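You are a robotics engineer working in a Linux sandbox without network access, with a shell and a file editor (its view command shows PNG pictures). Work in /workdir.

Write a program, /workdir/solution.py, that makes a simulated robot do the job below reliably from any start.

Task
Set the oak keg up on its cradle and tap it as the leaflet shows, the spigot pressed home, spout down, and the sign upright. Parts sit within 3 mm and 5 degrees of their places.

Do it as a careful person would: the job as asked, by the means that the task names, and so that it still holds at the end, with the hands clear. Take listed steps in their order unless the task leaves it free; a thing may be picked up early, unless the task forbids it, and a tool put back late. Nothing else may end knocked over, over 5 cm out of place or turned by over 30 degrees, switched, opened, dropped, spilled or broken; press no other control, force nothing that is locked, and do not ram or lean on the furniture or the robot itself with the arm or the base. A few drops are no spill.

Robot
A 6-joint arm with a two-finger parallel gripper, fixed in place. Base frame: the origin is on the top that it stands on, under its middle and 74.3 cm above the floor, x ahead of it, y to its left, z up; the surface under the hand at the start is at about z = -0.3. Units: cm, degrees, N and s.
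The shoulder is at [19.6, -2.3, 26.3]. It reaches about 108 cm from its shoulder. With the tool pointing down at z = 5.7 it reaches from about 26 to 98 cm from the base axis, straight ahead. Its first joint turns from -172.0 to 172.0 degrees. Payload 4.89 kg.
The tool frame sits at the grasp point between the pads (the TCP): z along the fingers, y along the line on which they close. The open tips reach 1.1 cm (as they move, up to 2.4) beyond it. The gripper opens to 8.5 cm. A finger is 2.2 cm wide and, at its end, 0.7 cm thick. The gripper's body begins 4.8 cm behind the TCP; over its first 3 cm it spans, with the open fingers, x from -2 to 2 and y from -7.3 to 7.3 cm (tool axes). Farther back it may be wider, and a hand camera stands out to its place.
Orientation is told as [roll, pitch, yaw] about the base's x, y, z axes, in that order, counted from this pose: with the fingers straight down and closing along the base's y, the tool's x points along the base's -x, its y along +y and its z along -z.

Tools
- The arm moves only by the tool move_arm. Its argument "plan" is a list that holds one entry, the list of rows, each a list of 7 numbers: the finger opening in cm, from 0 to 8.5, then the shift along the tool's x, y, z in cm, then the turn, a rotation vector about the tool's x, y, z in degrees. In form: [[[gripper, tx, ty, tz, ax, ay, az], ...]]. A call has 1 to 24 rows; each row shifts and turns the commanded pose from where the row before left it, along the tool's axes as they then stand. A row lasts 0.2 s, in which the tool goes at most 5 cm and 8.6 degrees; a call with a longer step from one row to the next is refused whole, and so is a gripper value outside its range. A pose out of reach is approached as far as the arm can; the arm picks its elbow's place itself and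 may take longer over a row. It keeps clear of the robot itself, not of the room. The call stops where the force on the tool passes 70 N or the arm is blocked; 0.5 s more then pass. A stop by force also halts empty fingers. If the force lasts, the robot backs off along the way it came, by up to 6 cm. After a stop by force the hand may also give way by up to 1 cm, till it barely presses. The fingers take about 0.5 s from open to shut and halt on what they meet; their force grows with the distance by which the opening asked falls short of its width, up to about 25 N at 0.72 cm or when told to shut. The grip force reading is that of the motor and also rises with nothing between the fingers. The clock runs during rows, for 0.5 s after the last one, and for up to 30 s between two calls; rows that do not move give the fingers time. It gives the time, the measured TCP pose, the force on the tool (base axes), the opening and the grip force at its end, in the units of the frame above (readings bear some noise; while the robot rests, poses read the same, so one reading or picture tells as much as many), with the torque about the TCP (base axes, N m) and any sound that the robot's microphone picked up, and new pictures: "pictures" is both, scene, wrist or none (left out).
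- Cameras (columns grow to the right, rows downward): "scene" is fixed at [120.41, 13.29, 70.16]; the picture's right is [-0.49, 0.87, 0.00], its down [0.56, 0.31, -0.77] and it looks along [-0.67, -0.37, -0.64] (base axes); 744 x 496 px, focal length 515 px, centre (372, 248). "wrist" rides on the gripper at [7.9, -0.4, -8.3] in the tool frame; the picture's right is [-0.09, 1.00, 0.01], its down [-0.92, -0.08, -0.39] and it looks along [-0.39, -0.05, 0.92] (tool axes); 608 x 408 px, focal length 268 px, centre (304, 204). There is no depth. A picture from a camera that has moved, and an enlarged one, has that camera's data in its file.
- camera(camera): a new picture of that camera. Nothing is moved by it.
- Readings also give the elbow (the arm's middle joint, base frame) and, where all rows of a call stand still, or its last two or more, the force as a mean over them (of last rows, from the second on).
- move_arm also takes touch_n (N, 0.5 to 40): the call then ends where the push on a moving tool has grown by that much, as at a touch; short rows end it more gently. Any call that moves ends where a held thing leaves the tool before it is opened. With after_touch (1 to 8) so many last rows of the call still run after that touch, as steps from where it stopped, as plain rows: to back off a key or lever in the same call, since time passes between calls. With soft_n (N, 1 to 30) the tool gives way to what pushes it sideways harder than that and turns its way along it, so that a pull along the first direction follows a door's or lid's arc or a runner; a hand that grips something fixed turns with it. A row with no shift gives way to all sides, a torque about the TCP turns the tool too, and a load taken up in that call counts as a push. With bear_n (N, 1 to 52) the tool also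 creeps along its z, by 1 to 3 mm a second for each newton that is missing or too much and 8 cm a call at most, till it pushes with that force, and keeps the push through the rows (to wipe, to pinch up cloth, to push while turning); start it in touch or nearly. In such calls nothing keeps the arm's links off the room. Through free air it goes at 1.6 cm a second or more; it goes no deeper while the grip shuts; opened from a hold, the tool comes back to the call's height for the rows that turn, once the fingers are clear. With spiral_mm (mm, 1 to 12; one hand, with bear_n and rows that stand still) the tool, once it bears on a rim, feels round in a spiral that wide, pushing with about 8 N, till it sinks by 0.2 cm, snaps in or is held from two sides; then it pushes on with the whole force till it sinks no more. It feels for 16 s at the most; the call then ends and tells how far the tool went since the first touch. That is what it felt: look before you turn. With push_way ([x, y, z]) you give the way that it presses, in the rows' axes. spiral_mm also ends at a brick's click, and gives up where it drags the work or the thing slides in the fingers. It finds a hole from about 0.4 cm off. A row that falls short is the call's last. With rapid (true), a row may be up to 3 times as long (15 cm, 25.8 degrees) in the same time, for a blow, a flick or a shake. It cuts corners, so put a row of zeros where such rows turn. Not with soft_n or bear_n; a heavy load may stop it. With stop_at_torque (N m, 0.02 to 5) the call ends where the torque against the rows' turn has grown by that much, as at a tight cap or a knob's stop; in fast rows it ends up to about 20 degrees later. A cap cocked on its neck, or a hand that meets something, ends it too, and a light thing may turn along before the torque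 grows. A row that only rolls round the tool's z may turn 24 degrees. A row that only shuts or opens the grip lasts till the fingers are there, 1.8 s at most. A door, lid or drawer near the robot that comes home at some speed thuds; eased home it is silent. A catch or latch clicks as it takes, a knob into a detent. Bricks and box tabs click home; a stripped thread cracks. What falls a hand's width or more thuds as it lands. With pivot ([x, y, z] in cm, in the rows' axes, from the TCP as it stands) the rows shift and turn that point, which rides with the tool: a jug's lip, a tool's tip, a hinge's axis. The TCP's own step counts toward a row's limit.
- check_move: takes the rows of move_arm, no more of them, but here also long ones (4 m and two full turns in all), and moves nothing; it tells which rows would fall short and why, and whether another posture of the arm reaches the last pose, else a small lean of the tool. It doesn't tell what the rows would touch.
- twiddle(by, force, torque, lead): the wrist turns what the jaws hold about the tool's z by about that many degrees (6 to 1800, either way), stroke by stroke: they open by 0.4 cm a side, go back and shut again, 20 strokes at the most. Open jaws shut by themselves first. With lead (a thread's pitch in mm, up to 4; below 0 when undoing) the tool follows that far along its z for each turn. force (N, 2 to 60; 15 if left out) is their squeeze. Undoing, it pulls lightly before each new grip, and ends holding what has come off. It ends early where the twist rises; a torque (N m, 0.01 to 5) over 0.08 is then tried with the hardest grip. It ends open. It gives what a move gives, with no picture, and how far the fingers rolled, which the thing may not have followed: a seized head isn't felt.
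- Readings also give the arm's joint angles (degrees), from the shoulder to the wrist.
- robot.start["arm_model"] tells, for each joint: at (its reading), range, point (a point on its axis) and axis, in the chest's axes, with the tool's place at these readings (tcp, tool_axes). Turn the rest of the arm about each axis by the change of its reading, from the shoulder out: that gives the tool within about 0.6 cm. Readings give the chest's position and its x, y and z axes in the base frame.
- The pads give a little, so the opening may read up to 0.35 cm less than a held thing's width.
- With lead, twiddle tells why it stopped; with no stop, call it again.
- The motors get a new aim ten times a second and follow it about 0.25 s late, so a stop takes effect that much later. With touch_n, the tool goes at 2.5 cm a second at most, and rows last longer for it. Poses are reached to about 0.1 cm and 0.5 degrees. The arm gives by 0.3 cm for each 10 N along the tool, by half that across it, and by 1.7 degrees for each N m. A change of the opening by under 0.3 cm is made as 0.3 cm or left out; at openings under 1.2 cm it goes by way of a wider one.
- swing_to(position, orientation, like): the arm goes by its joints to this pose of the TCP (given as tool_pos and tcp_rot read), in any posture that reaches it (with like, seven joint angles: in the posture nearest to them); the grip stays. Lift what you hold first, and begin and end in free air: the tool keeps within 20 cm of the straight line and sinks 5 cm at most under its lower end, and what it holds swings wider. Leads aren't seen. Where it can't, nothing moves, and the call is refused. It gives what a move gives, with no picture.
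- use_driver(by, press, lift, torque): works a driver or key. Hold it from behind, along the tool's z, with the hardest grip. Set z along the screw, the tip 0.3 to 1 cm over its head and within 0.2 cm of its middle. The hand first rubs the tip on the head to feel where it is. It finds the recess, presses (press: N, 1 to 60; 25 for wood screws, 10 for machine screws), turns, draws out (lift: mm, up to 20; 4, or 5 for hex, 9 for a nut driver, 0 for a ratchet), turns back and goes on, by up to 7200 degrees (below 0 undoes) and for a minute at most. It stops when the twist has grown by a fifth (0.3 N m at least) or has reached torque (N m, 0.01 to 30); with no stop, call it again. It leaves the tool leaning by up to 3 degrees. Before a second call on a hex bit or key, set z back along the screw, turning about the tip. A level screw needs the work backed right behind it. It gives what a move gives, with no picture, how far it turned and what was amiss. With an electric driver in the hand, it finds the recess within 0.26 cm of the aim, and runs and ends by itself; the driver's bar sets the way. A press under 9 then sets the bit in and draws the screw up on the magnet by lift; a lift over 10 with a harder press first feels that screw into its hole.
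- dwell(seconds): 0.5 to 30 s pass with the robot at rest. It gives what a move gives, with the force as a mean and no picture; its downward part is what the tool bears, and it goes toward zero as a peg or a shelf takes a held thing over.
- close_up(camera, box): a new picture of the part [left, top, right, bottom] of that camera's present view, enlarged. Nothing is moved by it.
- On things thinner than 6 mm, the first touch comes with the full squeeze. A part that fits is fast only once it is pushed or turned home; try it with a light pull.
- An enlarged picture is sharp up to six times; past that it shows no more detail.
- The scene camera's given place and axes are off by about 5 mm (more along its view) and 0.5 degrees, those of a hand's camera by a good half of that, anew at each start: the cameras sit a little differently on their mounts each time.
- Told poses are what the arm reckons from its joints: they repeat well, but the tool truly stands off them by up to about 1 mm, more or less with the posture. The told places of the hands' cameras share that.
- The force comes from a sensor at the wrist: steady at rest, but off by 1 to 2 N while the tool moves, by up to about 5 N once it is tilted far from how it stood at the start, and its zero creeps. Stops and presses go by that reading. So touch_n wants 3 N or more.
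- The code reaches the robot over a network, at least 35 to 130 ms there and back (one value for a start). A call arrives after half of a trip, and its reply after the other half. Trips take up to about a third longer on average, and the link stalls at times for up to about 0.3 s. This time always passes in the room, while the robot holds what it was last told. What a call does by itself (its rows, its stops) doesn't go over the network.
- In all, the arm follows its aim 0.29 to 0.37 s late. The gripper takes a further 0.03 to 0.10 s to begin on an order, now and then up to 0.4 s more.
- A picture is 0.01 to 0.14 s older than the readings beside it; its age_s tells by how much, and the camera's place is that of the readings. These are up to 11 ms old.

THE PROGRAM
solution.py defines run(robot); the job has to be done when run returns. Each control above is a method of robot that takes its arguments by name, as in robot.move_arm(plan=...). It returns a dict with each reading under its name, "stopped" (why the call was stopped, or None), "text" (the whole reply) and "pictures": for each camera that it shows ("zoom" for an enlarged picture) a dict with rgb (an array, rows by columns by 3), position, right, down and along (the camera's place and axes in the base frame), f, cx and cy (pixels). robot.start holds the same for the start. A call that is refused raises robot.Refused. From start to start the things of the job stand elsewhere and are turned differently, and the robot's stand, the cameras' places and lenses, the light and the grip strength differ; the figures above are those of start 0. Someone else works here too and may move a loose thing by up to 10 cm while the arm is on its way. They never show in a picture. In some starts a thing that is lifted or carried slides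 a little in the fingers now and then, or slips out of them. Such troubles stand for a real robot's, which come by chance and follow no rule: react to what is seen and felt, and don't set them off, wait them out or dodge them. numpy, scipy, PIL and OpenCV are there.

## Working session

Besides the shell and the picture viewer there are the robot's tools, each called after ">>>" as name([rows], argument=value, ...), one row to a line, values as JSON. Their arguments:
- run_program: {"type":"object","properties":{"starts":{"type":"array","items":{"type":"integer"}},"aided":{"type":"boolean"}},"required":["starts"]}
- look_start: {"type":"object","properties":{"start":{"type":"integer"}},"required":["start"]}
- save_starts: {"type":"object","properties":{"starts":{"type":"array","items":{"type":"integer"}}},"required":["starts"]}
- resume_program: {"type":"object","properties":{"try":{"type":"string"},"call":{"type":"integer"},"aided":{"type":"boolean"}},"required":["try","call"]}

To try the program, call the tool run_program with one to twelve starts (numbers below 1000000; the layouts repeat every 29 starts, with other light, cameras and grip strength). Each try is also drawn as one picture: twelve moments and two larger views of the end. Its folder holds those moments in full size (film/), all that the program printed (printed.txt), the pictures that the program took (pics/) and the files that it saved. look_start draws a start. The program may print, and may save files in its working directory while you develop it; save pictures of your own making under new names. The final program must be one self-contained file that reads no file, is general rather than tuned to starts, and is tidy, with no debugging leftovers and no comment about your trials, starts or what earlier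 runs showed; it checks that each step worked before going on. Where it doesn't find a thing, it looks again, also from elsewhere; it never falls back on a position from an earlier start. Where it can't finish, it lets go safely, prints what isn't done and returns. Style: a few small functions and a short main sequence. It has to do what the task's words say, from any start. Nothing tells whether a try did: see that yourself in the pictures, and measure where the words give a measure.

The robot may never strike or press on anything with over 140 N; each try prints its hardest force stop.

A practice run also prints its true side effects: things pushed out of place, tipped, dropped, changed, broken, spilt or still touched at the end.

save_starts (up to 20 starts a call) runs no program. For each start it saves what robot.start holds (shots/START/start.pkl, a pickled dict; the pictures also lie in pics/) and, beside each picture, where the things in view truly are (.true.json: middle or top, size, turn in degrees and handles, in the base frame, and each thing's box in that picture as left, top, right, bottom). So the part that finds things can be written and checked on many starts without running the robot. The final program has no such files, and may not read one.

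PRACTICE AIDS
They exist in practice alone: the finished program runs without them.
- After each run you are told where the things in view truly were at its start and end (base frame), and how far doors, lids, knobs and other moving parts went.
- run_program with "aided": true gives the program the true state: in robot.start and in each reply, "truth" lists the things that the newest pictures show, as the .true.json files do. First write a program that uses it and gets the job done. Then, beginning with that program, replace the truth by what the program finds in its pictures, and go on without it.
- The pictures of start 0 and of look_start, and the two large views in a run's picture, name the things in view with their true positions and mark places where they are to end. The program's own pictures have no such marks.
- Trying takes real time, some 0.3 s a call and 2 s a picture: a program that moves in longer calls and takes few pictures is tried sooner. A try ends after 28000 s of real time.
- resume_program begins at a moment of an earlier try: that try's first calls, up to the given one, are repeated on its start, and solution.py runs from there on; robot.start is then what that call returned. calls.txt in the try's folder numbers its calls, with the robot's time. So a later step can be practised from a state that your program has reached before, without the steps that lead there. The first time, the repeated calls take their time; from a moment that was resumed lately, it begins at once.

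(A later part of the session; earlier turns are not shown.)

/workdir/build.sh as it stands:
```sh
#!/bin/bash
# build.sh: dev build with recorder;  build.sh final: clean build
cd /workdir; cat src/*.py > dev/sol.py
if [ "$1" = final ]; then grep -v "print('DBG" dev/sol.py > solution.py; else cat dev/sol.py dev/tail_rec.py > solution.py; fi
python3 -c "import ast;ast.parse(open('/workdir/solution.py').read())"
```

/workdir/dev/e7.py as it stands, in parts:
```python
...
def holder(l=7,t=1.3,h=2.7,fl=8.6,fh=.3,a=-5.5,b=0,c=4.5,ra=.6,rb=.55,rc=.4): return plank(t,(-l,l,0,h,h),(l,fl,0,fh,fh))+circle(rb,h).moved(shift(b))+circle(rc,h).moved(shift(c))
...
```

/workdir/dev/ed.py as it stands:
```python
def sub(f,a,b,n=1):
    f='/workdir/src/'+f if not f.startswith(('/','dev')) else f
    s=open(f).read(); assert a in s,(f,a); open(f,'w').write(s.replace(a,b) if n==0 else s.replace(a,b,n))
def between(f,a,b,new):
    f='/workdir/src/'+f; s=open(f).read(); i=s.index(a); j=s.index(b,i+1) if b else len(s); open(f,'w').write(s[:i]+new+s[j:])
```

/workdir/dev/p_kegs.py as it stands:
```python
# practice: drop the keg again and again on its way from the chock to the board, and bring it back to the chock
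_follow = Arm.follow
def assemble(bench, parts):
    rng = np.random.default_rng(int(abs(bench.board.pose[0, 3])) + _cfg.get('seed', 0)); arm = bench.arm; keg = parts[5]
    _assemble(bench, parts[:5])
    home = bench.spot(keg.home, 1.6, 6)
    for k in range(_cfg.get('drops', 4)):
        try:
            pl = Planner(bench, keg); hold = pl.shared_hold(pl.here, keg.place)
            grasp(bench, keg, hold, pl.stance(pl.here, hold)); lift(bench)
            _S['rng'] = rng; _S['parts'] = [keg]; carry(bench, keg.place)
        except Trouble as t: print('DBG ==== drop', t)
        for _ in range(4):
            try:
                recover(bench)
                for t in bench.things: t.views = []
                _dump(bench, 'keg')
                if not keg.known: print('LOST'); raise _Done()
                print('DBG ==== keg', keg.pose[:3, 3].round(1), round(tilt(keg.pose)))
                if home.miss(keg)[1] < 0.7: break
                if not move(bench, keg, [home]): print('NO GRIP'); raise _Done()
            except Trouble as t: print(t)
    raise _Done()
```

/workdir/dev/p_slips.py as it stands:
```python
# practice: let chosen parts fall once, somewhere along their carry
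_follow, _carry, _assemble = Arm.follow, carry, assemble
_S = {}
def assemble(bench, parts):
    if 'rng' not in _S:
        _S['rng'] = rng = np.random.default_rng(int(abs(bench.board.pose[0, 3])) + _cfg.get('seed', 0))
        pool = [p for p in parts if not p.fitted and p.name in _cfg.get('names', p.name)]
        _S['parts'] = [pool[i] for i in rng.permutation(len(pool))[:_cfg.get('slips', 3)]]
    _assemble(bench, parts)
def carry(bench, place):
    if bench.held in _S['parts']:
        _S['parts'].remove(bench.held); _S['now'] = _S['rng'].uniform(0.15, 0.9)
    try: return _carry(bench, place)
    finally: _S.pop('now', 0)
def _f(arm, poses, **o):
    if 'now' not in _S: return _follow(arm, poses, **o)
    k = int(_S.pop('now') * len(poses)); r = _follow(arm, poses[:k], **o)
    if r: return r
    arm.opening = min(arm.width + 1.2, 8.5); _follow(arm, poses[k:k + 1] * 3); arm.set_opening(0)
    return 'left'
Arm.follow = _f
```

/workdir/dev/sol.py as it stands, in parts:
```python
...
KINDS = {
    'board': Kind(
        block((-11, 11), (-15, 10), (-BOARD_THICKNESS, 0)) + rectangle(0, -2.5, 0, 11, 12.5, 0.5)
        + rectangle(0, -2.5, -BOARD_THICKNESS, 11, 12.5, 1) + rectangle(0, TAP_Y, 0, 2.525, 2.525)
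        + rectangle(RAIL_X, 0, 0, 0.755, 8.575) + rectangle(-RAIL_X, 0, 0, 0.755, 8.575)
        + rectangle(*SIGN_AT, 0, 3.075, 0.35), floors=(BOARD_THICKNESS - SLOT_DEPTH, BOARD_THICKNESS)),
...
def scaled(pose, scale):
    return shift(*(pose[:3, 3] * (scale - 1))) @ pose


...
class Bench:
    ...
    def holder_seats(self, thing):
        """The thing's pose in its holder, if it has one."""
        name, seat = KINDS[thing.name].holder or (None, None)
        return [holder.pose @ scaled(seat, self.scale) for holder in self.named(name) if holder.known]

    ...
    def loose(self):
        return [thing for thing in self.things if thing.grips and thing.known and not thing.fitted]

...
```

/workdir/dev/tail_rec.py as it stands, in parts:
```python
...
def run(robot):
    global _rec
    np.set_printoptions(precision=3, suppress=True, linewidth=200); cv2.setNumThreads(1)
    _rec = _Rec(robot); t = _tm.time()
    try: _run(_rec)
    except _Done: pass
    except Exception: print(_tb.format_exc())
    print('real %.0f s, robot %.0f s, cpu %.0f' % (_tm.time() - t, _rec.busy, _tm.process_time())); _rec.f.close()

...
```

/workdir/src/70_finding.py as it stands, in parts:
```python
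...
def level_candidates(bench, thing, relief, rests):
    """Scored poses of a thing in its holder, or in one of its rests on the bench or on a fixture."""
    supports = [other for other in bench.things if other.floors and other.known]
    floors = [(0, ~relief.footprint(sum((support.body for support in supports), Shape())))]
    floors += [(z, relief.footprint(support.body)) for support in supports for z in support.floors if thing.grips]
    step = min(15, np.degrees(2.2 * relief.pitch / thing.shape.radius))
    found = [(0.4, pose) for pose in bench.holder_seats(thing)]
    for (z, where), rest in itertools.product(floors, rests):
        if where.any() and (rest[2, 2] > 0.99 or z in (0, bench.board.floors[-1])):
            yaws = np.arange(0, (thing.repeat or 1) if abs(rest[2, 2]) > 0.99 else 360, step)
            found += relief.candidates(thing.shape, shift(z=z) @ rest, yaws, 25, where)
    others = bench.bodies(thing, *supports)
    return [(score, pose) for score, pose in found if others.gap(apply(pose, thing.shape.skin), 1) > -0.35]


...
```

>>> run_program(starts=[11,12,13,15,16,17], aided=true)

```text
start 11: the program ran to its end; ended at 1 s after 2 calls; force stops 0; side effects: none; picture: runs/032_start11/film.png
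truly, at the start (base frame, cm): cradle rail middle [10.9, -68.2, 2.0], turned -73.0 degrees; cradle saddle middle [14.5, -88.8, 2.7], turned -67.0 degrees; cradle rail middle [23.2, -79.1, 2.0], turned -81.0 degrees; cradle saddle middle [35.8, -83.1, 2.7], turned 171.0 degrees; small oak keg middle [30.0, -25.1, 7.9], turned -94.0 degrees; spigot handle middle [46.6, -79.1, 2.0], turned 176.0 degrees; wooden bung middle [43.6, -14.8, 1.3], turned -43.0 degrees; vent peg middle [31.0, -93.3, 1.7], turned 26.0 degrees; copper drip dish middle [52.8, -15.3, 1.2], turned -139.0 degrees; chalk sign middle [35.7, -89.1, 3.1], turned -94.0 degrees; wooden spigot middle [41.5, -67.6, 3.1], turned -94.0 degrees; keg leaflet middle [54.5, -42.7, 12.4], turned -99.0 degrees
truly, at the end (base frame, cm): cradle rail middle [10.9, -68.2, 2.0], turned -73.0 degrees; cradle saddle middle [14.5, -88.8, 2.7], turned -67.0 degrees; cradle rail middle [23.2, -79.1, 2.0], turned -81.0 degrees; cradle saddle middle [35.8, -83.1, 2.7], turned 171.0 degrees; small oak keg middle [30.0, -25.1, 7.9], turned -94.0 degrees; spigot handle middle [46.6, -79.1, 2.0], turned 176.0 degrees; wooden bung middle [43.6, -14.8, 1.3], turned -43.0 degrees; vent peg middle [31.0, -93.3, 1.7], turned 26.0 degrees; copper drip dish middle [52.8, -15.3, 1.2], turned -139.0 degrees; chalk sign middle [35.7, -89.1, 3.1], turned -94.0 degrees; wooden spigot middle [41.5, -67.6, 3.1], turned -94.0 degrees; keg leaflet middle [54.5, -42.7, 12.4], turned -99.0 degrees
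Traceback (most recent call last):
  File "solution.py", line 1991, in run
    try: _run(_rec)
         ~~~~^^^^^^
  File "solution.py", line 1949, in run
    insist(survey, bench)
    ~~~~~~^^^^^^^^^^^^^^^
  File "solution.py", line 1940, in insist
    return step(bench)
  File "solution.py", line 2012, in survey
    _survey(bench)
    ~~~~~~~^^^^^^^
  File "solution.py", line 1420, in survey
    bench.things = [Thing('board', bench.scale, find_board(bench))]
                                                ~~~~~~~~~~^^^^^^^
  File "solution.py", line 1125, in find_board
    if agreed > 0.3 and bench.face(levelled(pose, 1)[:3, 3], distance=43):
                        ~~~~~~~~~~^^^^^^^^^^^^^^^^^^^^^^^^^^^^^^^^^^^^^^^
  File "solution.py", line 1082, in face
    return any(self.travel(pose) for pose in itertools.islice(poses, 8))
  File "solution.py", line 1082, in <genexpr>
    return any(self.travel(pose) for pose in itertools.islice(poses, 8))
               ~~~~~~~~~~~^^^^^^
  File "solution.py", line 1026, in travel
    stopped = arm.follow(poses)
  File "<string>", line 16, in _f
  File "<string>", line 16, in _f
  File "<string>", line 16, in _f
  [Previous line repeated 985 more times]
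RecursionError: maximum recursion depth exceeded

real 2 s, robot 1 s, cpu 2

start 12: the program ran to its end; ended at 0 s after 1 calls; force stops 0; side effects: none; picture: runs/032_start12/film.png
truly, at the start (base frame, cm): cradle rail middle [32.4, -10.9, 1.6], turned -94.0 degrees; cradle saddle middle [6.1, -32.4, 2.3], turned -167.0 degrees; cradle rail middle [9.0, -52.2, 1.6], turned -164.0 degrees; cradle saddle middle [24.4, -54.6, 2.3], turned 76.0 degrees; small oak keg middle [73.5, -31.9, 7.6], turned 179.0 degrees; spigot handle middle [22.9, -21.9, 1.6], turned -112.0 degrees; wooden bung middle [72.5, -9.9, 0.9], turned -67.0 degrees; vent peg middle [20.9, -33.6, 1.3], turned -76.0 degrees; copper drip dish middle [81.7, -21.3, 0.8], turned -34.0 degrees; chalk sign middle [9.8, -40.6, 2.7], turned 179.0 degrees; wooden spigot middle [31.6, -45.4, 2.7], turned 179.0 degrees
truly, at the end (base frame, cm): cradle rail middle [32.4, -10.9, 1.6], turned -94.0 degrees; cradle saddle middle [6.1, -32.4, 2.3], turned -167.0 degrees; cradle rail middle [9.0, -52.2, 1.6], turned -164.0 degrees; cradle saddle middle [24.4, -54.6, 2.3], turned 76.0 degrees; small oak keg middle [73.5, -31.9, 7.6], turned 179.0 degrees; spigot handle middle [22.9, -21.9, 1.6], turned -112.0 degrees; wooden bung middle [72.5, -9.9, 0.9], turned -67.0 degrees; vent peg middle [20.9, -33.6, 1.3], turned -76.0 degrees; copper drip dish middle [81.7, -21.3, 0.8], turned -34.0 degrees; chalk sign middle [9.8, -40.6, 2.7], turned 179.0 degrees; wooden spigot middle [31.6, -45.4, 2.7], turned 179.0 degrees
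Traceback (most recent call last):
  File "solution.py", line 1991, in run
    try: _run(_rec)
         ~~~~^^^^^^
  File "solution.py", line 1949, in run
    insist(survey, bench)
    ~~~~~~^^^^^^^^^^^^^^^
  File "solution.py", line 1940, in insist
    return step(bench)
  File "solution.py", line 2012, in survey
    _survey(bench)
    ~~~~~~~^^^^^^^
  File "solution.py", line 1419, in survey
    bench.keep_above(TALLEST)
    ~~~~~~~~~~~~~~~~^^^^^^^^^
  File "solution.py", line 1046, in keep_above
    if rise > 0 and not self.travel(shift(z=rise) @ self.arm.aim):
                        ~~~~~~~~~~~^^^^^^^^^^^^^^^^^^^^^^^^^^^^^^
  File "solution.py", line 1026, in travel
    stopped = arm.follow(poses)
  File "<string>", line 16, in _f
  File "<string>", line 16, in _f
  File "<string>", line 16, in _f
  [Previous line repeated 987 more times]
RecursionError: maximum recursion depth exceeded

real 0 s, robot 0 s, cpu 1

start 13: the program ran to its end; ended at 0 s after 1 calls; force stops 0; side effects: none; picture: runs/032_start13/film.png
truly, at the start (base frame, cm): cradle rail middle [33.8, -39.5, 1.1], turned -135.0 degrees; cradle saddle middle [23.9, -21.5, 1.8], turned -155.0 degrees; cradle rail middle [59.9, -6.2, 1.1], turned -130.0 degrees; cradle saddle middle [31.7, -8.3, 1.8], turned -12.0 degrees; small oak keg middle [68.0, 18.2, 6.8], turned -141.0 degrees; spigot handle middle [20.9, -3.3, 1.2], turned 30.0 degrees; wooden bung middle [81.2, 13.6, 0.5], turned -160.0 degrees; vent peg middle [12.8, -24.4, 0.9], turned -76.0 degrees; copper drip dish middle [80.4, 32.1, 0.4], turned 94.0 degrees; chalk sign middle [25.2, -29.8, 2.2], turned -141.0 degrees; wooden spigot middle [44.6, -19.4, 2.2], turned -141.0 degrees; keg leaflet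 middle [67.6, -19.7, 12.5], turned -143.0 degrees
truly, at the end (base frame, cm): cradle rail middle [33.8, -39.5, 1.1], turned -135.0 degrees; cradle saddle middle [23.9, -21.5, 1.8], turned -155.0 degrees; cradle rail middle [59.9, -6.2, 1.1], turned -130.0 degrees; cradle saddle middle [31.7, -8.3, 1.8], turned -12.0 degrees; small oak keg middle [68.0, 18.2, 6.8], turned -141.0 degrees; spigot handle middle [20.9, -3.3, 1.2], turned 30.0 degrees; wooden bung middle [81.2, 13.6, 0.5], turned -160.0 degrees; vent peg middle [12.8, -24.4, 0.9], turned -76.0 degrees; copper drip dish middle [80.4, 32.1, 0.4], turned 94.0 degrees; chalk sign middle [25.2, -29.8, 2.2], turned -141.0 degrees; wooden spigot middle [44.6, -19.4, 2.2], turned -141.0 degrees; keg leaflet middle [67.6, -19.7, 12.5], turned -143.0 degrees
Traceback (most recent call last):
  File "solution.py", line 1991, in run
    try: _run(_rec)
         ~~~~^^^^^^
  File "solution.py", line 1949, in run
    insist(survey, bench)
    ~~~~~~^^^^^^^^^^^^^^^
  File "solution.py", line 1940, in insist
    return step(bench)
  File "solution.py", line 2012, in survey
    _survey(bench)
    ~~~~~~~^^^^^^^
  File "solution.py", line 1419, in survey
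    bench.keep_above(TALLEST)
    ~~~~~~~~~~~~~~~~^^^^^^^^^
  File "solution.py", line 1046, in keep_above
    if rise > 0 and not self.travel(shift(z=rise) @ self.arm.aim):
                        ~~~~~~~~~~~^^^^^^^^^^^^^^^^^^^^^^^^^^^^^^
  File "solution.py", line 1026, in travel
    stopped = arm.follow(poses)
  File "<string>", line 16, in _f
  File "<string>", line 16, in _f
  File "<string>", line 16, in _f
  [Previous line repeated 987 more times]
RecursionError: maximum recursion depth exceeded

real 1 s, robot 0 s, cpu 1

start 15: the program ran to its end; ended at 1 s after 2 calls; force stops 0; side effects: none; picture: runs/032_start15/film.png
truly, at the start (base frame, cm): cradle rail middle [62.1, -24.7, 1.8], turned 94.0 degrees; cradle saddle middle [15.6, -35.6, 2.6], turned -95.0 degrees; cradle rail middle [28.1, -20.3, 1.8], turned -104.0 degrees; cradle saddle middle [1.3, -31.3, 2.6], turned -102.0 degrees; small oak keg middle [72.6, -37.0, 7.9], turned 176.0 degrees; spigot handle middle [14.6, -47.9, 1.9], turned 44.0 degrees; wooden bung middle [69.8, -21.3, 1.1], turned 10.0 degrees; vent peg middle [42.1, -46.4, 1.5], turned -87.0 degrees; copper drip dish middle [90.7, -47.8, 1.0], turned 86.0 degrees; chalk sign middle [8.5, -42.5, 3.0], turned 176.0 degrees; wooden spigot middle [30.1, -48.4, 3.0], turned 176.0 degrees; keg leaflet middle [64.3, -62.6, 13.0], turned 173.0 degrees
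truly, at the end (base frame, cm): cradle rail middle [62.1, -24.7, 1.8], turned 94.0 degrees; cradle saddle middle [15.6, -35.6, 2.6], turned -95.0 degrees; cradle rail middle [28.1, -20.3, 1.8], turned -104.0 degrees; cradle saddle middle [1.3, -31.3, 2.6], turned -102.0 degrees; small oak keg middle [72.6, -37.0, 7.9], turned 176.0 degrees; spigot handle middle [14.6, -47.9, 1.9], turned 44.0 degrees; wooden bung middle [69.8, -21.3, 1.1], turned 10.0 degrees; vent peg middle [42.1, -46.4, 1.5], turned -87.0 degrees; copper drip dish middle [90.7, -47.8, 1.0], turned 86.0 degrees; chalk sign middle [8.5, -42.5, 3.0], turned 176.0 degrees; wooden spigot middle [30.1, -48.4, 3.0], turned 176.0 degrees; keg leaflet middle [64.3, -62.6, 13.0], turned 173.0 degrees
Traceback (most recent call last):
  File "solution.py", line 1991, in run
    try: _run(_rec)
         ~~~~^^^^^^
  File "solution.py", line 1949, in run
    insist(survey, bench)
    ~~~~~~^^^^^^^^^^^^^^^
  File "solution.py", line 1940, in insist
    return step(bench)
  File "solution.py", line 2012, in survey
    _survey(bench)
    ~~~~~~~^^^^^^^
  File "solution.py", line 1420, in survey
    bench.things = [Thing('board', bench.scale, find_board(bench))]
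                                                ~~~~~~~~~~^^^^^^^
  File "solution.py", line 1125, in find_board
    if agreed > 0.3 and bench.face(levelled(pose, 1)[:3, 3], distance=43):
                        ~~~~~~~~~~^^^^^^^^^^^^^^^^^^^^^^^^^^^^^^^^^^^^^^^
  File "solution.py", line 1082, in face
    return any(self.travel(pose) for pose in itertools.islice(poses, 8))
  File "solution.py", line 1082, in <genexpr>
    return any(self.travel(pose) for pose in itertools.islice(poses, 8))
               ~~~~~~~~~~~^^^^^^
  File "solution.py", line 1026, in travel
    stopped = arm.follow(poses)
  File "<string>", line 16, in _f
  File "<string>", line 16, in _f
  File "<string>", line 16, in _f
  [Previous line repeated 985 more times]
RecursionError: maximum recursion depth exceeded

real 2 s, robot 1 s, cpu 1

start 16: the program ran to its end; ended at 0 s after 1 calls; force stops 0; side effects: none; picture: runs/032_start16/film.png
truly, at the start (base frame, cm): cradle rail middle [35.7, 12.4, 1.0], turned 63.0 degrees; cradle saddle middle [46.3, 0.1, 1.7], turned -176.0 degrees; cradle rail middle [24.3, -23.1, 1.0], turned 51.0 degrees; cradle saddle middle [46.3, -34.2, 1.7], turned 155.0 degrees; small oak keg middle [75.0, 32.5, 6.7], turned -134.0 degrees; spigot handle middle [42.4, -21.5, 1.1], turned 103.0 degrees; wooden bung middle [99.9, 45.2, 0.3], turned -115.0 degrees; vent peg middle [61.7, 1.0, 0.7], turned 86.0 degrees; copper drip dish middle [85.5, 44.0, 0.2], turned 126.0 degrees; chalk sign middle [37.8, -19.9, 2.1], turned -134.0 degrees; wooden spigot middle [56.0, -7.3, 2.1], turned -134.0 degrees; keg leaflet middle [77.8, -4.9, 12.0], turned -133.0 degrees
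truly, at the end (base frame, cm): cradle rail middle [35.7, 12.4, 1.0], turned 63.0 degrees; cradle saddle middle [46.3, 0.1, 1.7], turned -176.0 degrees; cradle rail middle [24.3, -23.1, 1.0], turned 51.0 degrees; cradle saddle middle [46.3, -34.2, 1.7], turned 155.0 degrees; small oak keg middle [75.0, 32.5, 6.7], turned -134.0 degrees; spigot handle middle [42.4, -21.5, 1.1], turned 103.0 degrees; wooden bung middle [99.9, 45.2, 0.3], turned -115.0 degrees; vent peg middle [61.7, 1.0, 0.7], turned 86.0 degrees; copper drip dish middle [85.5, 44.0, 0.2], turned 126.0 degrees; chalk sign middle [37.8, -19.9, 2.1], turned -134.0 degrees; wooden spigot middle [56.0, -7.3, 2.1], turned -134.0 degrees; keg leaflet middle [77.8, -4.9, 12.0], turned -133.0 degrees
Traceback (most recent call last):
  File "solution.py", line 1991, in run
    try: _run(_rec)
         ~~~~^^^^^^
  File "solution.py", line 1949, in run
    insist(survey, bench)
    ~~~~~~^^^^^^^^^^^^^^^
  File "solution.py", line 1940, in insist
    return step(bench)
  File "solution.py", line 2012, in survey
    _survey(bench)
    ~~~~~~~^^^^^^^
  File "solution.py", line 1419, in survey
    bench.keep_above(TALLEST)
    ~~~~~~~~~~~~~~~~^^^^^^^^^
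  File "solution.py", line 1046, in keep_above
    if rise > 0 and not self.travel(shift(z=rise) @ self.arm.aim):
                        ~~~~~~~~~~~^^^^^^^^^^^^^^^^^^^^^^^^^^^^^^
  File "solution.py", line 1026, in travel
    stopped = arm.follow(poses)
  File "<string>", line 16, in _f
  File "<string>", line 16, in _f
  File "<string>", line 16, in _f
  [Previous line repeated 987 more times]
RecursionError: maximum recursion depth exceeded

real 0 s, robot 0 s, cpu 1

start 17: the program ran to its end; ended at 0 s after 1 calls; force stops 0; side effects: none; picture: runs/032_start17/film.png
truly, at the start (base frame, cm): cradle rail middle [24.5, -86.8, 1.7], turned -84.0 degrees; cradle saddle middle [29.6, -75.6, 2.4], turned -102.0 degrees; cradle rail middle [2.4, -61.1, 1.7], turned -15.0 degrees; cradle saddle middle [49.1, -87.8, 2.4], turned 62.0 degrees; small oak keg middle [30.0, -26.5, 7.4], turned -95.0 degrees; spigot handle middle [27.4, -97.5, 1.7], turned -116.0 degrees; wooden bung middle [10.8, -47.5, 1.0], turned 111.0 degrees; vent peg middle [24.0, -72.9, 1.4], turned 134.0 degrees; copper drip dish middle [42.3, -17.7, 0.9], turned -64.0 degrees; chalk sign middle [34.8, -90.7, 2.8], turned -95.0 degrees; wooden spigot middle [40.7, -69.4, 2.8], turned -95.0 degrees; keg leaflet middle [60.0, -54.8, 12.6], turned -104.0 degrees
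truly, at the end (base frame, cm): cradle rail middle [24.5, -86.8, 1.7], turned -84.0 degrees; cradle saddle middle [29.6, -75.6, 2.4], turned -102.0 degrees; cradle rail middle [2.4, -61.1, 1.7], turned -15.0 degrees; cradle saddle middle [49.1, -87.8, 2.4], turned 62.0 degrees; small oak keg middle [30.0, -26.5, 7.4], turned -95.0 degrees; spigot handle middle [27.4, -97.5, 1.7], turned -116.0 degrees; wooden bung middle [10.8, -47.5, 1.0], turned 111.0 degrees; vent peg middle [24.0, -72.9, 1.4], turned 134.0 degrees; copper drip dish middle [42.3, -17.7, 0.9], turned -64.0 degrees; chalk sign middle [34.8, -90.7, 2.8], turned -95.0 degrees; wooden spigot middle [40.7, -69.4, 2.8], turned -95.0 degrees; keg leaflet middle [60.0, -54.8, 12.6], turned -104.0 degrees
Traceback (most recent call last):
  File "solution.py", line 1991, in run
    try: _run(_rec)
         ~~~~^^^^^^
  File "solution.py", line 1949, in run
    insist(survey, bench)
    ~~~~~~^^^^^^^^^^^^^^^
  File "solution.py", line 1940, in insist
    return step(bench)
  File "solution.py", line 2012, in survey
    _survey(bench)
    ~~~~~~~^^^^^^^
  File "solution.py", line 1419, in survey
    bench.keep_above(TALLEST)
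    ~~~~~~~~~~~~~~~~^^^^^^^^^
  File "solution.py", line 1046, in keep_above
    if rise > 0 and not self.travel(shift(z=rise) @ self.arm.aim):
                        ~~~~~~~~~~~^^^^^^^^^^^^^^^^^^^^^^^^^^^^^^
  File "solution.py", line 1026, in travel
    stopped = arm.follow(poses)
  File "<string>", line 16, in _f
  File "<string>", line 16, in _f
  File "<string>", line 16, in _f
  [Previous line repeated 987 more times]
RecursionError: maximum recursion depth exceeded

real 0 s, robot 0 s, cpu 1
```

```bash
cd /workdir && sed -i '/^_follow = Arm.follow$/d' dev/p_kegs.py && sed -i 's/print(_tb.format_exc())/print(_tb.format_exc(-3))/' dev/tail_rec.py && (cat dev/p_slips.py; cat dev/p_kegs.py) > tmp/p_k.py && ./build.sh && rm -rf runs/032_*/pics
```

```text
(no output)
```

>>> run_program(starts=[11,12,13,15,16,17], aided=true)

```text
start 11: the program ran to its end; ended at 390 s after 250 calls; force stops 0; side effects: kg rail0 is still touched; picture: runs/033_start11/film.png
truly, at the start (base frame, cm): cradle rail middle [10.9, -68.2, 2.0], turned -73.0 degrees; cradle saddle middle [14.5, -88.8, 2.7], turned -67.0 degrees; cradle rail middle [23.2, -79.1, 2.0], turned -81.0 degrees; cradle saddle middle [35.8, -83.1, 2.7], turned 171.0 degrees; small oak keg middle [30.0, -25.1, 7.9], turned -94.0 degrees; spigot handle middle [46.6, -79.1, 2.0], turned 176.0 degrees; wooden bung middle [43.6, -14.8, 1.3], turned -43.0 degrees; vent peg middle [31.0, -93.3, 1.7], turned 26.0 degrees; copper drip dish middle [52.8, -15.3, 1.2], turned -139.0 degrees; chalk sign middle [35.7, -89.1, 3.1], turned -94.0 degrees; wooden spigot middle [41.5, -67.6, 3.1], turned -94.0 degrees; keg leaflet middle [54.5, -42.7, 12.4], turned -99.0 degrees
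truly, at the end (base frame, cm): cradle rail middle [10.9, -68.2, 5.2], turned -73.0 degrees; cradle saddle middle [14.5, -88.8, 2.7], turned -67.0 degrees; cradle rail middle [23.2, -79.1, 2.0], turned -81.0 degrees; cradle saddle middle [35.8, -83.1, 2.7], turned 171.0 degrees; small oak keg middle [30.0, -25.1, 7.9], turned -94.0 degrees; spigot handle middle [46.6, -79.1, 2.0], turned 176.0 degrees; wooden bung middle [43.6, -14.8, 1.3], turned -43.0 degrees; vent peg middle [31.0, -93.3, 1.7], turned 26.0 degrees; copper drip dish middle [52.8, -15.3, 1.2], turned -139.0 degrees; chalk sign middle [35.7, -89.1, 3.1], turned -94.0 degrees; wooden spigot middle [41.5, -67.6, 3.1], turned -94.0 degrees
Traceback (most recent call last):
  File "solution.py", line 1852, in move
    put(bench, [place])
    ~~~^^^^^^^^^^^^^^^^
  File "solution.py", line 1809, in put
    there = carry(bench, place)
  File "<string>", line 11, in carry
KeyError: 'parts'

real 348 s, robot 230 s, cpu 76

start 12: the program ran to its end; ended at 328 s after 182 calls; force stops 0; side effects: kg rail1 is still touched; picture: runs/033_start12/film.png
truly, at the start (base frame, cm): cradle rail middle [32.4, -10.9, 1.6], turned -94.0 degrees; cradle saddle middle [6.1, -32.4, 2.3], turned -167.0 degrees; cradle rail middle [9.0, -52.2, 1.6], turned -164.0 degrees; cradle saddle middle [24.4, -54.6, 2.3], turned 76.0 degrees; small oak keg middle [73.5, -31.9, 7.6], turned 179.0 degrees; spigot handle middle [22.9, -21.9, 1.6], turned -112.0 degrees; wooden bung middle [72.5, -9.9, 0.9], turned -67.0 degrees; vent peg middle [20.9, -33.6, 1.3], turned -76.0 degrees; copper drip dish middle [81.7, -21.3, 0.8], turned -34.0 degrees; chalk sign middle [9.8, -40.6, 2.7], turned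 179.0 degrees; wooden spigot middle [31.6, -45.4, 2.7], turned 179.0 degrees
truly, at the end (base frame, cm): cradle rail middle [32.4, -10.9, 1.6], turned -94.0 degrees; cradle saddle middle [6.1, -32.4, 2.3], turned -167.0 degrees; cradle rail middle [9.0, -52.1, 4.8], turned -164.0 degrees; cradle saddle middle [24.4, -54.6, 2.3], turned 76.0 degrees; small oak keg middle [73.5, -31.9, 7.6], turned 179.0 degrees; spigot handle middle [22.9, -21.9, 1.6], turned -112.0 degrees; wooden bung middle [72.5, -9.9, 0.9], turned -67.0 degrees; vent peg middle [20.9, -33.6, 1.3], turned -76.0 degrees; copper drip dish middle [81.7, -21.3, 0.8], turned -34.0 degrees; chalk sign middle [9.8, -40.6, 2.7], turned 179.0 degrees; wooden spigot middle [31.6, -45.4, 2.7], turned 179.0 degrees
Traceback (most recent call last):
  File "solution.py", line 1852, in move
    put(bench, [place])
    ~~~^^^^^^^^^^^^^^^^
  File "solution.py", line 1809, in put
    there = carry(bench, place)
  File "<string>", line 11, in carry
KeyError: 'parts'

real 306 s, robot 194 s, cpu 70

start 13: the program ran to its end; ended at 319 s after 177 calls; force stops 0; side effects: kg rail0 is still touched; picture: runs/033_start13/film.png
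truly, at the start (base frame, cm): cradle rail middle [33.8, -39.5, 1.1], turned -135.0 degrees; cradle saddle middle [23.9, -21.5, 1.8], turned -155.0 degrees; cradle rail middle [59.9, -6.2, 1.1], turned -130.0 degrees; cradle saddle middle [31.7, -8.3, 1.8], turned -12.0 degrees; small oak keg middle [68.0, 18.2, 6.8], turned -141.0 degrees; spigot handle middle [20.9, -3.3, 1.2], turned 30.0 degrees; wooden bung middle [81.2, 13.6, 0.5], turned -160.0 degrees; vent peg middle [12.8, -24.4, 0.9], turned -76.0 degrees; copper drip dish middle [80.4, 32.1, 0.4], turned 94.0 degrees; chalk sign middle [25.2, -29.8, 2.2], turned -141.0 degrees; wooden spigot middle [44.6, -19.4, 2.2], turned -141.0 degrees; keg leaflet middle [67.6, -19.7, 12.5], turned -143.0 degrees
truly, at the end (base frame, cm): cradle rail middle [33.8, -39.5, 4.3], turned -135.0 degrees; cradle saddle middle [23.9, -21.5, 1.8], turned -155.0 degrees; cradle rail middle [59.9, -6.2, 1.1], turned -130.0 degrees; cradle saddle middle [31.7, -8.3, 1.8], turned -12.0 degrees; small oak keg middle [68.0, 18.2, 6.8], turned -141.0 degrees; spigot handle middle [20.9, -3.3, 1.2], turned 30.0 degrees; wooden bung middle [81.2, 13.6, 0.5], turned -160.0 degrees; vent peg middle [12.8, -24.4, 0.9], turned -76.0 degrees; copper drip dish middle [80.4, 32.1, 0.4], turned 94.0 degrees; chalk sign middle [25.2, -29.8, 2.2], turned -141.0 degrees; wooden spigot middle [44.6, -19.4, 2.2], turned -141.0 degrees; keg leaflet middle [67.6, -19.7, 12.5], turned -143.0 degrees
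Traceback (most recent call last):
  File "solution.py", line 1852, in move
    put(bench, [place])
    ~~~^^^^^^^^^^^^^^^^
  File "solution.py", line 1809, in put
    there = carry(bench, place)
  File "<string>", line 11, in carry
KeyError: 'parts'

real 297 s, robot 188 s, cpu 70

start 15: the program ran to its end; ended at 332 s after 183 calls; force stops 0; side effects: kg spile is still touched; picture: runs/033_start15/film.png
truly, at the start (base frame, cm): cradle rail middle [62.1, -24.7, 1.8], turned 94.0 degrees; cradle saddle middle [15.6, -35.6, 2.6], turned -95.0 degrees; cradle rail middle [28.1, -20.3, 1.8], turned -104.0 degrees; cradle saddle middle [1.3, -31.3, 2.6], turned -102.0 degrees; small oak keg middle [72.6, -37.0, 7.9], turned 176.0 degrees; spigot handle middle [14.6, -47.9, 1.9], turned 44.0 degrees; wooden bung middle [69.8, -21.3, 1.1], turned 10.0 degrees; vent peg middle [42.1, -46.4, 1.5], turned -87.0 degrees; copper drip dish middle [90.7, -47.8, 1.0], turned 86.0 degrees; chalk sign middle [8.5, -42.5, 3.0], turned 176.0 degrees; wooden spigot middle [30.1, -48.4, 3.0], turned 176.0 degrees; keg leaflet middle [64.3, -62.6, 13.0], turned 173.0 degrees
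truly, at the end (base frame, cm): cradle rail middle [62.1, -24.7, 1.8], turned 94.0 degrees; cradle saddle middle [15.6, -35.6, 2.6], turned -95.0 degrees; cradle rail middle [28.1, -20.3, 1.8], turned -104.0 degrees; cradle saddle middle [1.3, -31.3, 2.6], turned -102.0 degrees; small oak keg middle [72.6, -37.0, 7.9], turned 176.0 degrees; spigot handle middle [14.6, -47.9, 1.9], turned 44.0 degrees; wooden bung middle [69.8, -21.3, 1.1], turned 10.0 degrees; vent peg middle [42.1, -46.4, 5.2], turned -87.0 degrees; copper drip dish middle [90.7, -47.8, 1.0], turned 86.0 degrees; chalk sign middle [8.5, -42.5, 3.0], turned 176.0 degrees; wooden spigot middle [30.1, -48.4, 3.0], turned 176.0 degrees; keg leaflet middle [64.3, -62.6, 13.0], turned 173.0 degrees
Traceback (most recent call last):
  File "solution.py", line 1852, in move
    put(bench, [place])
    ~~~^^^^^^^^^^^^^^^^
  File "solution.py", line 1809, in put
    there = carry(bench, place)
  File "<string>", line 11, in carry
KeyError: 'parts'

real 312 s, robot 197 s, cpu 73

start 16: the program ran to its end; ended at 325 s after 177 calls; force stops 0; side effects: kg rail0 is still touched; picture: runs/033_start16/film.png
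truly, at the start (base frame, cm): cradle rail middle [35.7, 12.4, 1.0], turned 63.0 degrees; cradle saddle middle [46.3, 0.1, 1.7], turned -176.0 degrees; cradle rail middle [24.3, -23.1, 1.0], turned 51.0 degrees; cradle saddle middle [46.3, -34.2, 1.7], turned 155.0 degrees; small oak keg middle [75.0, 32.5, 6.7], turned -134.0 degrees; spigot handle middle [42.4, -21.5, 1.1], turned 103.0 degrees; wooden bung middle [99.9, 45.2, 0.3], turned -115.0 degrees; vent peg middle [61.7, 1.0, 0.7], turned 86.0 degrees; copper drip dish middle [85.5, 44.0, 0.2], turned 126.0 degrees; chalk sign middle [37.8, -19.9, 2.1], turned -134.0 degrees; wooden spigot middle [56.0, -7.3, 2.1], turned -134.0 degrees; keg leaflet middle [77.8, -4.9, 12.0], turned -133.0 degrees
truly, at the end (base frame, cm): cradle rail middle [35.8, 12.4, 4.2], turned 63.0 degrees; cradle saddle middle [46.3, 0.1, 1.7], turned -176.0 degrees; cradle rail middle [24.3, -23.1, 1.0], turned 51.0 degrees; cradle saddle middle [46.3, -34.2, 1.7], turned 155.0 degrees; small oak keg middle [75.0, 32.5, 6.7], turned -134.0 degrees; spigot handle middle [42.4, -21.5, 1.1], turned 103.0 degrees; wooden bung middle [99.9, 45.2, 0.3], turned -115.0 degrees; vent peg middle [61.7, 1.0, 0.7], turned 86.0 degrees; copper drip dish middle [85.5, 44.0, 0.2], turned 126.0 degrees; chalk sign middle [37.8, -19.9, 2.1], turned -134.0 degrees; wooden spigot middle [56.0, -7.3, 2.1], turned -134.0 degrees; keg leaflet middle [77.8, -4.9, 12.0], turned -133.0 degrees
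Traceback (most recent call last):
  File "solution.py", line 1852, in move
    put(bench, [place])
    ~~~^^^^^^^^^^^^^^^^
  File "solution.py", line 1809, in put
    there = carry(bench, place)
  File "<string>", line 11, in carry
KeyError: 'parts'

real 297 s, robot 190 s, cpu 67

start 17: the program ran to its end; ended at 319 s after 176 calls; force stops 0; side effects: kg rail1 is still touched; picture: runs/033_start17/film.png
truly, at the start (base frame, cm): cradle rail middle [24.5, -86.8, 1.7], turned -84.0 degrees; cradle saddle middle [29.6, -75.6, 2.4], turned -102.0 degrees; cradle rail middle [2.4, -61.1, 1.7], turned -15.0 degrees; cradle saddle middle [49.1, -87.8, 2.4], turned 62.0 degrees; small oak keg middle [30.0, -26.5, 7.4], turned -95.0 degrees; spigot handle middle [27.4, -97.5, 1.7], turned -116.0 degrees; wooden bung middle [10.8, -47.5, 1.0], turned 111.0 degrees; vent peg middle [24.0, -72.9, 1.4], turned 134.0 degrees; copper drip dish middle [42.3, -17.7, 0.9], turned -64.0 degrees; chalk sign middle [34.8, -90.7, 2.8], turned -95.0 degrees; wooden spigot middle [40.7, -69.4, 2.8], turned -95.0 degrees; keg leaflet middle [60.0, -54.8, 12.6], turned -104.0 degrees
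truly, at the end (base frame, cm): cradle rail middle [24.5, -86.8, 1.7], turned -84.0 degrees; cradle saddle middle [29.6, -75.6, 2.4], turned -102.0 degrees; cradle rail middle [2.4, -61.1, 4.8], turned -15.0 degrees; cradle saddle middle [49.1, -87.8, 2.4], turned 62.0 degrees; small oak keg middle [30.0, -26.5, 7.4], turned -95.0 degrees; spigot handle middle [27.4, -97.5, 1.7], turned -116.0 degrees; wooden bung middle [10.8, -47.5, 1.0], turned 111.0 degrees; vent peg middle [24.0, -72.9, 1.4], turned 134.0 degrees; chalk sign middle [34.8, -90.7, 2.8], turned -95.0 degrees; wooden spigot middle [40.7, -69.4, 2.8], turned -95.0 degrees
Traceback (most recent call last):
  File "solution.py", line 1852, in move
    put(bench, [place])
    ~~~^^^^^^^^^^^^^^^^
  File "solution.py", line 1809, in put
    there = carry(bench, place)
  File "<string>", line 11, in carry
KeyError: 'parts'

real 303 s, robot 191 s, cpu 71
```

```bash
cd /workdir && sed -i "s/^_S = {}/_S = {'parts': []}/" dev/p_slips.py && (cat dev/p_slips.py; cat dev/p_kegs.py) > tmp/p_k.py && ./S 033 | cut -c1-220; ./L 033_start11 | grep -v register | head -24
```

```text
## 033_start11
keg.5 o.70 rac.3 sta5.1 rai.0 rai.1 sad.0 sad.1 spi.2 dis.5 o.80 bun.6 peg.1 sig.9 han.1 | hold min 0.88
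239:rail 
  250 Traceback (most recent call last):  File "solution.py", line 1852, in move  put(bench, [place])  ~~~^^^^^^^^^^^^^^^^  File "solution.py", line 1809, in put  there = carry(bench, place)  File "<string>", line 11, in
  250 real 348 s, robot 230 s, cpu 76
## 033_start12
keg.6 o.30 rac.4 sta.7 rai.3 rai.2 sad.3 sad.2 spi.2 dis.4 o.80 bun.0 peg.2 sig.2 han.1 | hold min 0.87
172:rail 
  182 Traceback (most recent call last):  File "solution.py", line 1852, in move  put(bench, [place])  ~~~^^^^^^^^^^^^^^^^  File "solution.py", line 1809, in put  there = carry(bench, place)  File "<string>", line 11, in
  182 real 306 s, robot 194 s, cpu 70
## 033_start13
keg.5 o.01 rac.4 sta.3 rai.3 rai.1 sad.1 sad.2 spi.3 dis.1 o.80 bun.0 peg.5 t.7 sig.1 han.3 | hold min 0.81
166:rail 
  177 Traceback (most recent call last):  File "solution.py", line 1852, in move  put(bench, [place])  ~~~^^^^^^^^^^^^^^^^  File "solution.py", line 1809, in put  there = carry(bench, place)  File "<string>", line 11, in
  177 real 297 s, robot 188 s, cpu 70
## 033_start15
keg.5 o.32 rac.4 sta.7 rai.2 rai.2 sad.1 sad.2 spi.2 dis.6 o.80 bun.0 peg.8 sig.2 han.1 t.88 | hold min 0.78
170:rail 
  183 Traceback (most recent call last):  File "solution.py", line 1852, in move  put(bench, [place])  ~~~^^^^^^^^^^^^^^^^  File "solution.py", line 1809, in put  there = carry(bench, place)  File "<string>", line 11, in
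  183 real 312 s, robot 197 s, cpu 73
## 033_start16
keg.6 o.23 rac.8 sta.2 rai.2 rai.3 sad.1 sad.3 spi.1 dis.4 o.80 bun.1 peg.3 sig.1 han.3 | hold min 0.8
166:rail 
  177 Traceback (most recent call last):  File "solution.py", line 1852, in move  put(bench, [place])  ~~~^^^^^^^^^^^^^^^^  File "solution.py", line 1809, in put  there = carry(bench, place)  File "<string>", line 11, in
  177 real 297 s, robot 190 s, cpu 67
## 033_start17
keg.5 o.0 rac.5 sta.9 rai.3 rai.1 sad.3 sad.1 spi.1 dis.1 o.80 bun.2 peg.3 sig.5 t.88 han.3 | hold min 0.85
165:rail 
  176 Traceback (most recent call last):  File "solution.py", line 1852, in move  put(bench, [place])  ~~~^^^^^^^^^^^^^^^^  File "solution.py", line 1809, in put  there = carry(bench, place)  File "<string>", line 11, in
  176 real 303 s, robot 191 s, cpu 71
[22] calib 6 [0.065 -0.109 0.56 0.021 0.016 0.021 -0.034 -0.504 -0.063 -0.066 -0.088] 1.0081155316379777 0.9812570377787686
[63] leaflet [-0.335 -0.144 -0.113 -0.092 -0.092 -0.089 -0.059 -0.057] 0.94 [54.5 -42.8 12.5]
[69] neck 0.86 0.81
[69] found keg [1] 0.86 [30.06 -25.11 7.8] 1.5
[72] opening 0.7058823529411765
[79] calib 8 [-0. 0.01 0.064 0.109 -0. 0.024 -0.006 -0.553 -0.051 -0.038 -0.182] 1.1065311659405097 0.9812536393923574
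[86] found rack [1] 0.85 [38.82 -72.83 1.4] 0.3
[92] found stand [1] 0.46 [35.88 -88.95 1.08] 15.1
[98] found rail [1] 0.93 [10.92 -68.16 1.94] 0.0
[104] found rail [1] 0.91 [23.12 -79.12 1.92] 0.1
[110] found saddle [1] 0.93 [14.48 -88.78 2.62] 0.0
[116] found saddle [1] 0.91 [35.73 -83.18 2.68] 0.1
[122] found spigot [2] 0.96 [41.49 -67.67 3.04] 3.2
[128] found dish [1] 0.96 [52.88 -15.38 1.11] 0.5
[131] opening 0.803921568627451
[137] found bung [1] 0.95 [43.62 -14.8 1.25] 0.6
[145] found peg [1] 0.9 [30.91 -93.33 1.67] 0.1
[151] found sign [1] 0.77 [35.62 -89.2 3.04] 1.9
[157] found handle [1] 0.95 [46.54 -79.11 2.05] 0.1
[158] scene [1.11 -1.08 0.06 -0.18 -0.15 0.05] 0.979028638566865 [-0.15 -0.48 1.08 0.23 0.05 0.02]
[239] ==== rail [29.29 38.8 69.23]
[245] before rail [0. -0.03 0.02 -0.03 -0.31 0.02] 0.89 lean 0 cost 15 0
[247] grip 1.36 1.37 [-0.61 0.07 -0.25] None
[250] hold [0.03 0.04 -0.05 0.62 0.32 -0.03] 0.86 0.88 0.87
```

```bash
cd /workdir && cat > tmp/e.py <<'E'
from ed import *
sub('70_finding.py',"""    found = [(0.4, pose) for pose in bench.holder_seats(thing)]
""","""    held = [other for other in bench.loose() if thing.name in KINDS[other.name].holder[:1]]
    found = [(0.4, pose) for pose in bench.holder_seats(thing)]
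    found += [(0.4, other.pose @ inv(scaled(KINDS[other.name].holder[1], bench.scale))) for other in held]
""")
sub('70_finding.py',"Scored poses of a thing in its holder, or in one of its rests on the bench or on a fixture.","Scored poses of a thing in its holder or under what it holds, or in one of its rests on the bench or on a fixture.")
E
./P tmp/e.py; ./build.sh; sed -i "s/fs.append(f'{w\[1\]\[:3\]}{w\[3\]\[1:\]}')/fs.append(w[1][:3]+t.split()[4][1:])/" S; ./S 033_start11 | head -2
```

```text
## 033_start11
keg.86 o.70 rac.85 sta.46 rai.93 rai.91 sad.93 sad.91 spi.96 dis.96 o.80 bun.95 peg.9 sig.77 han.95 | hold min 0.88
```

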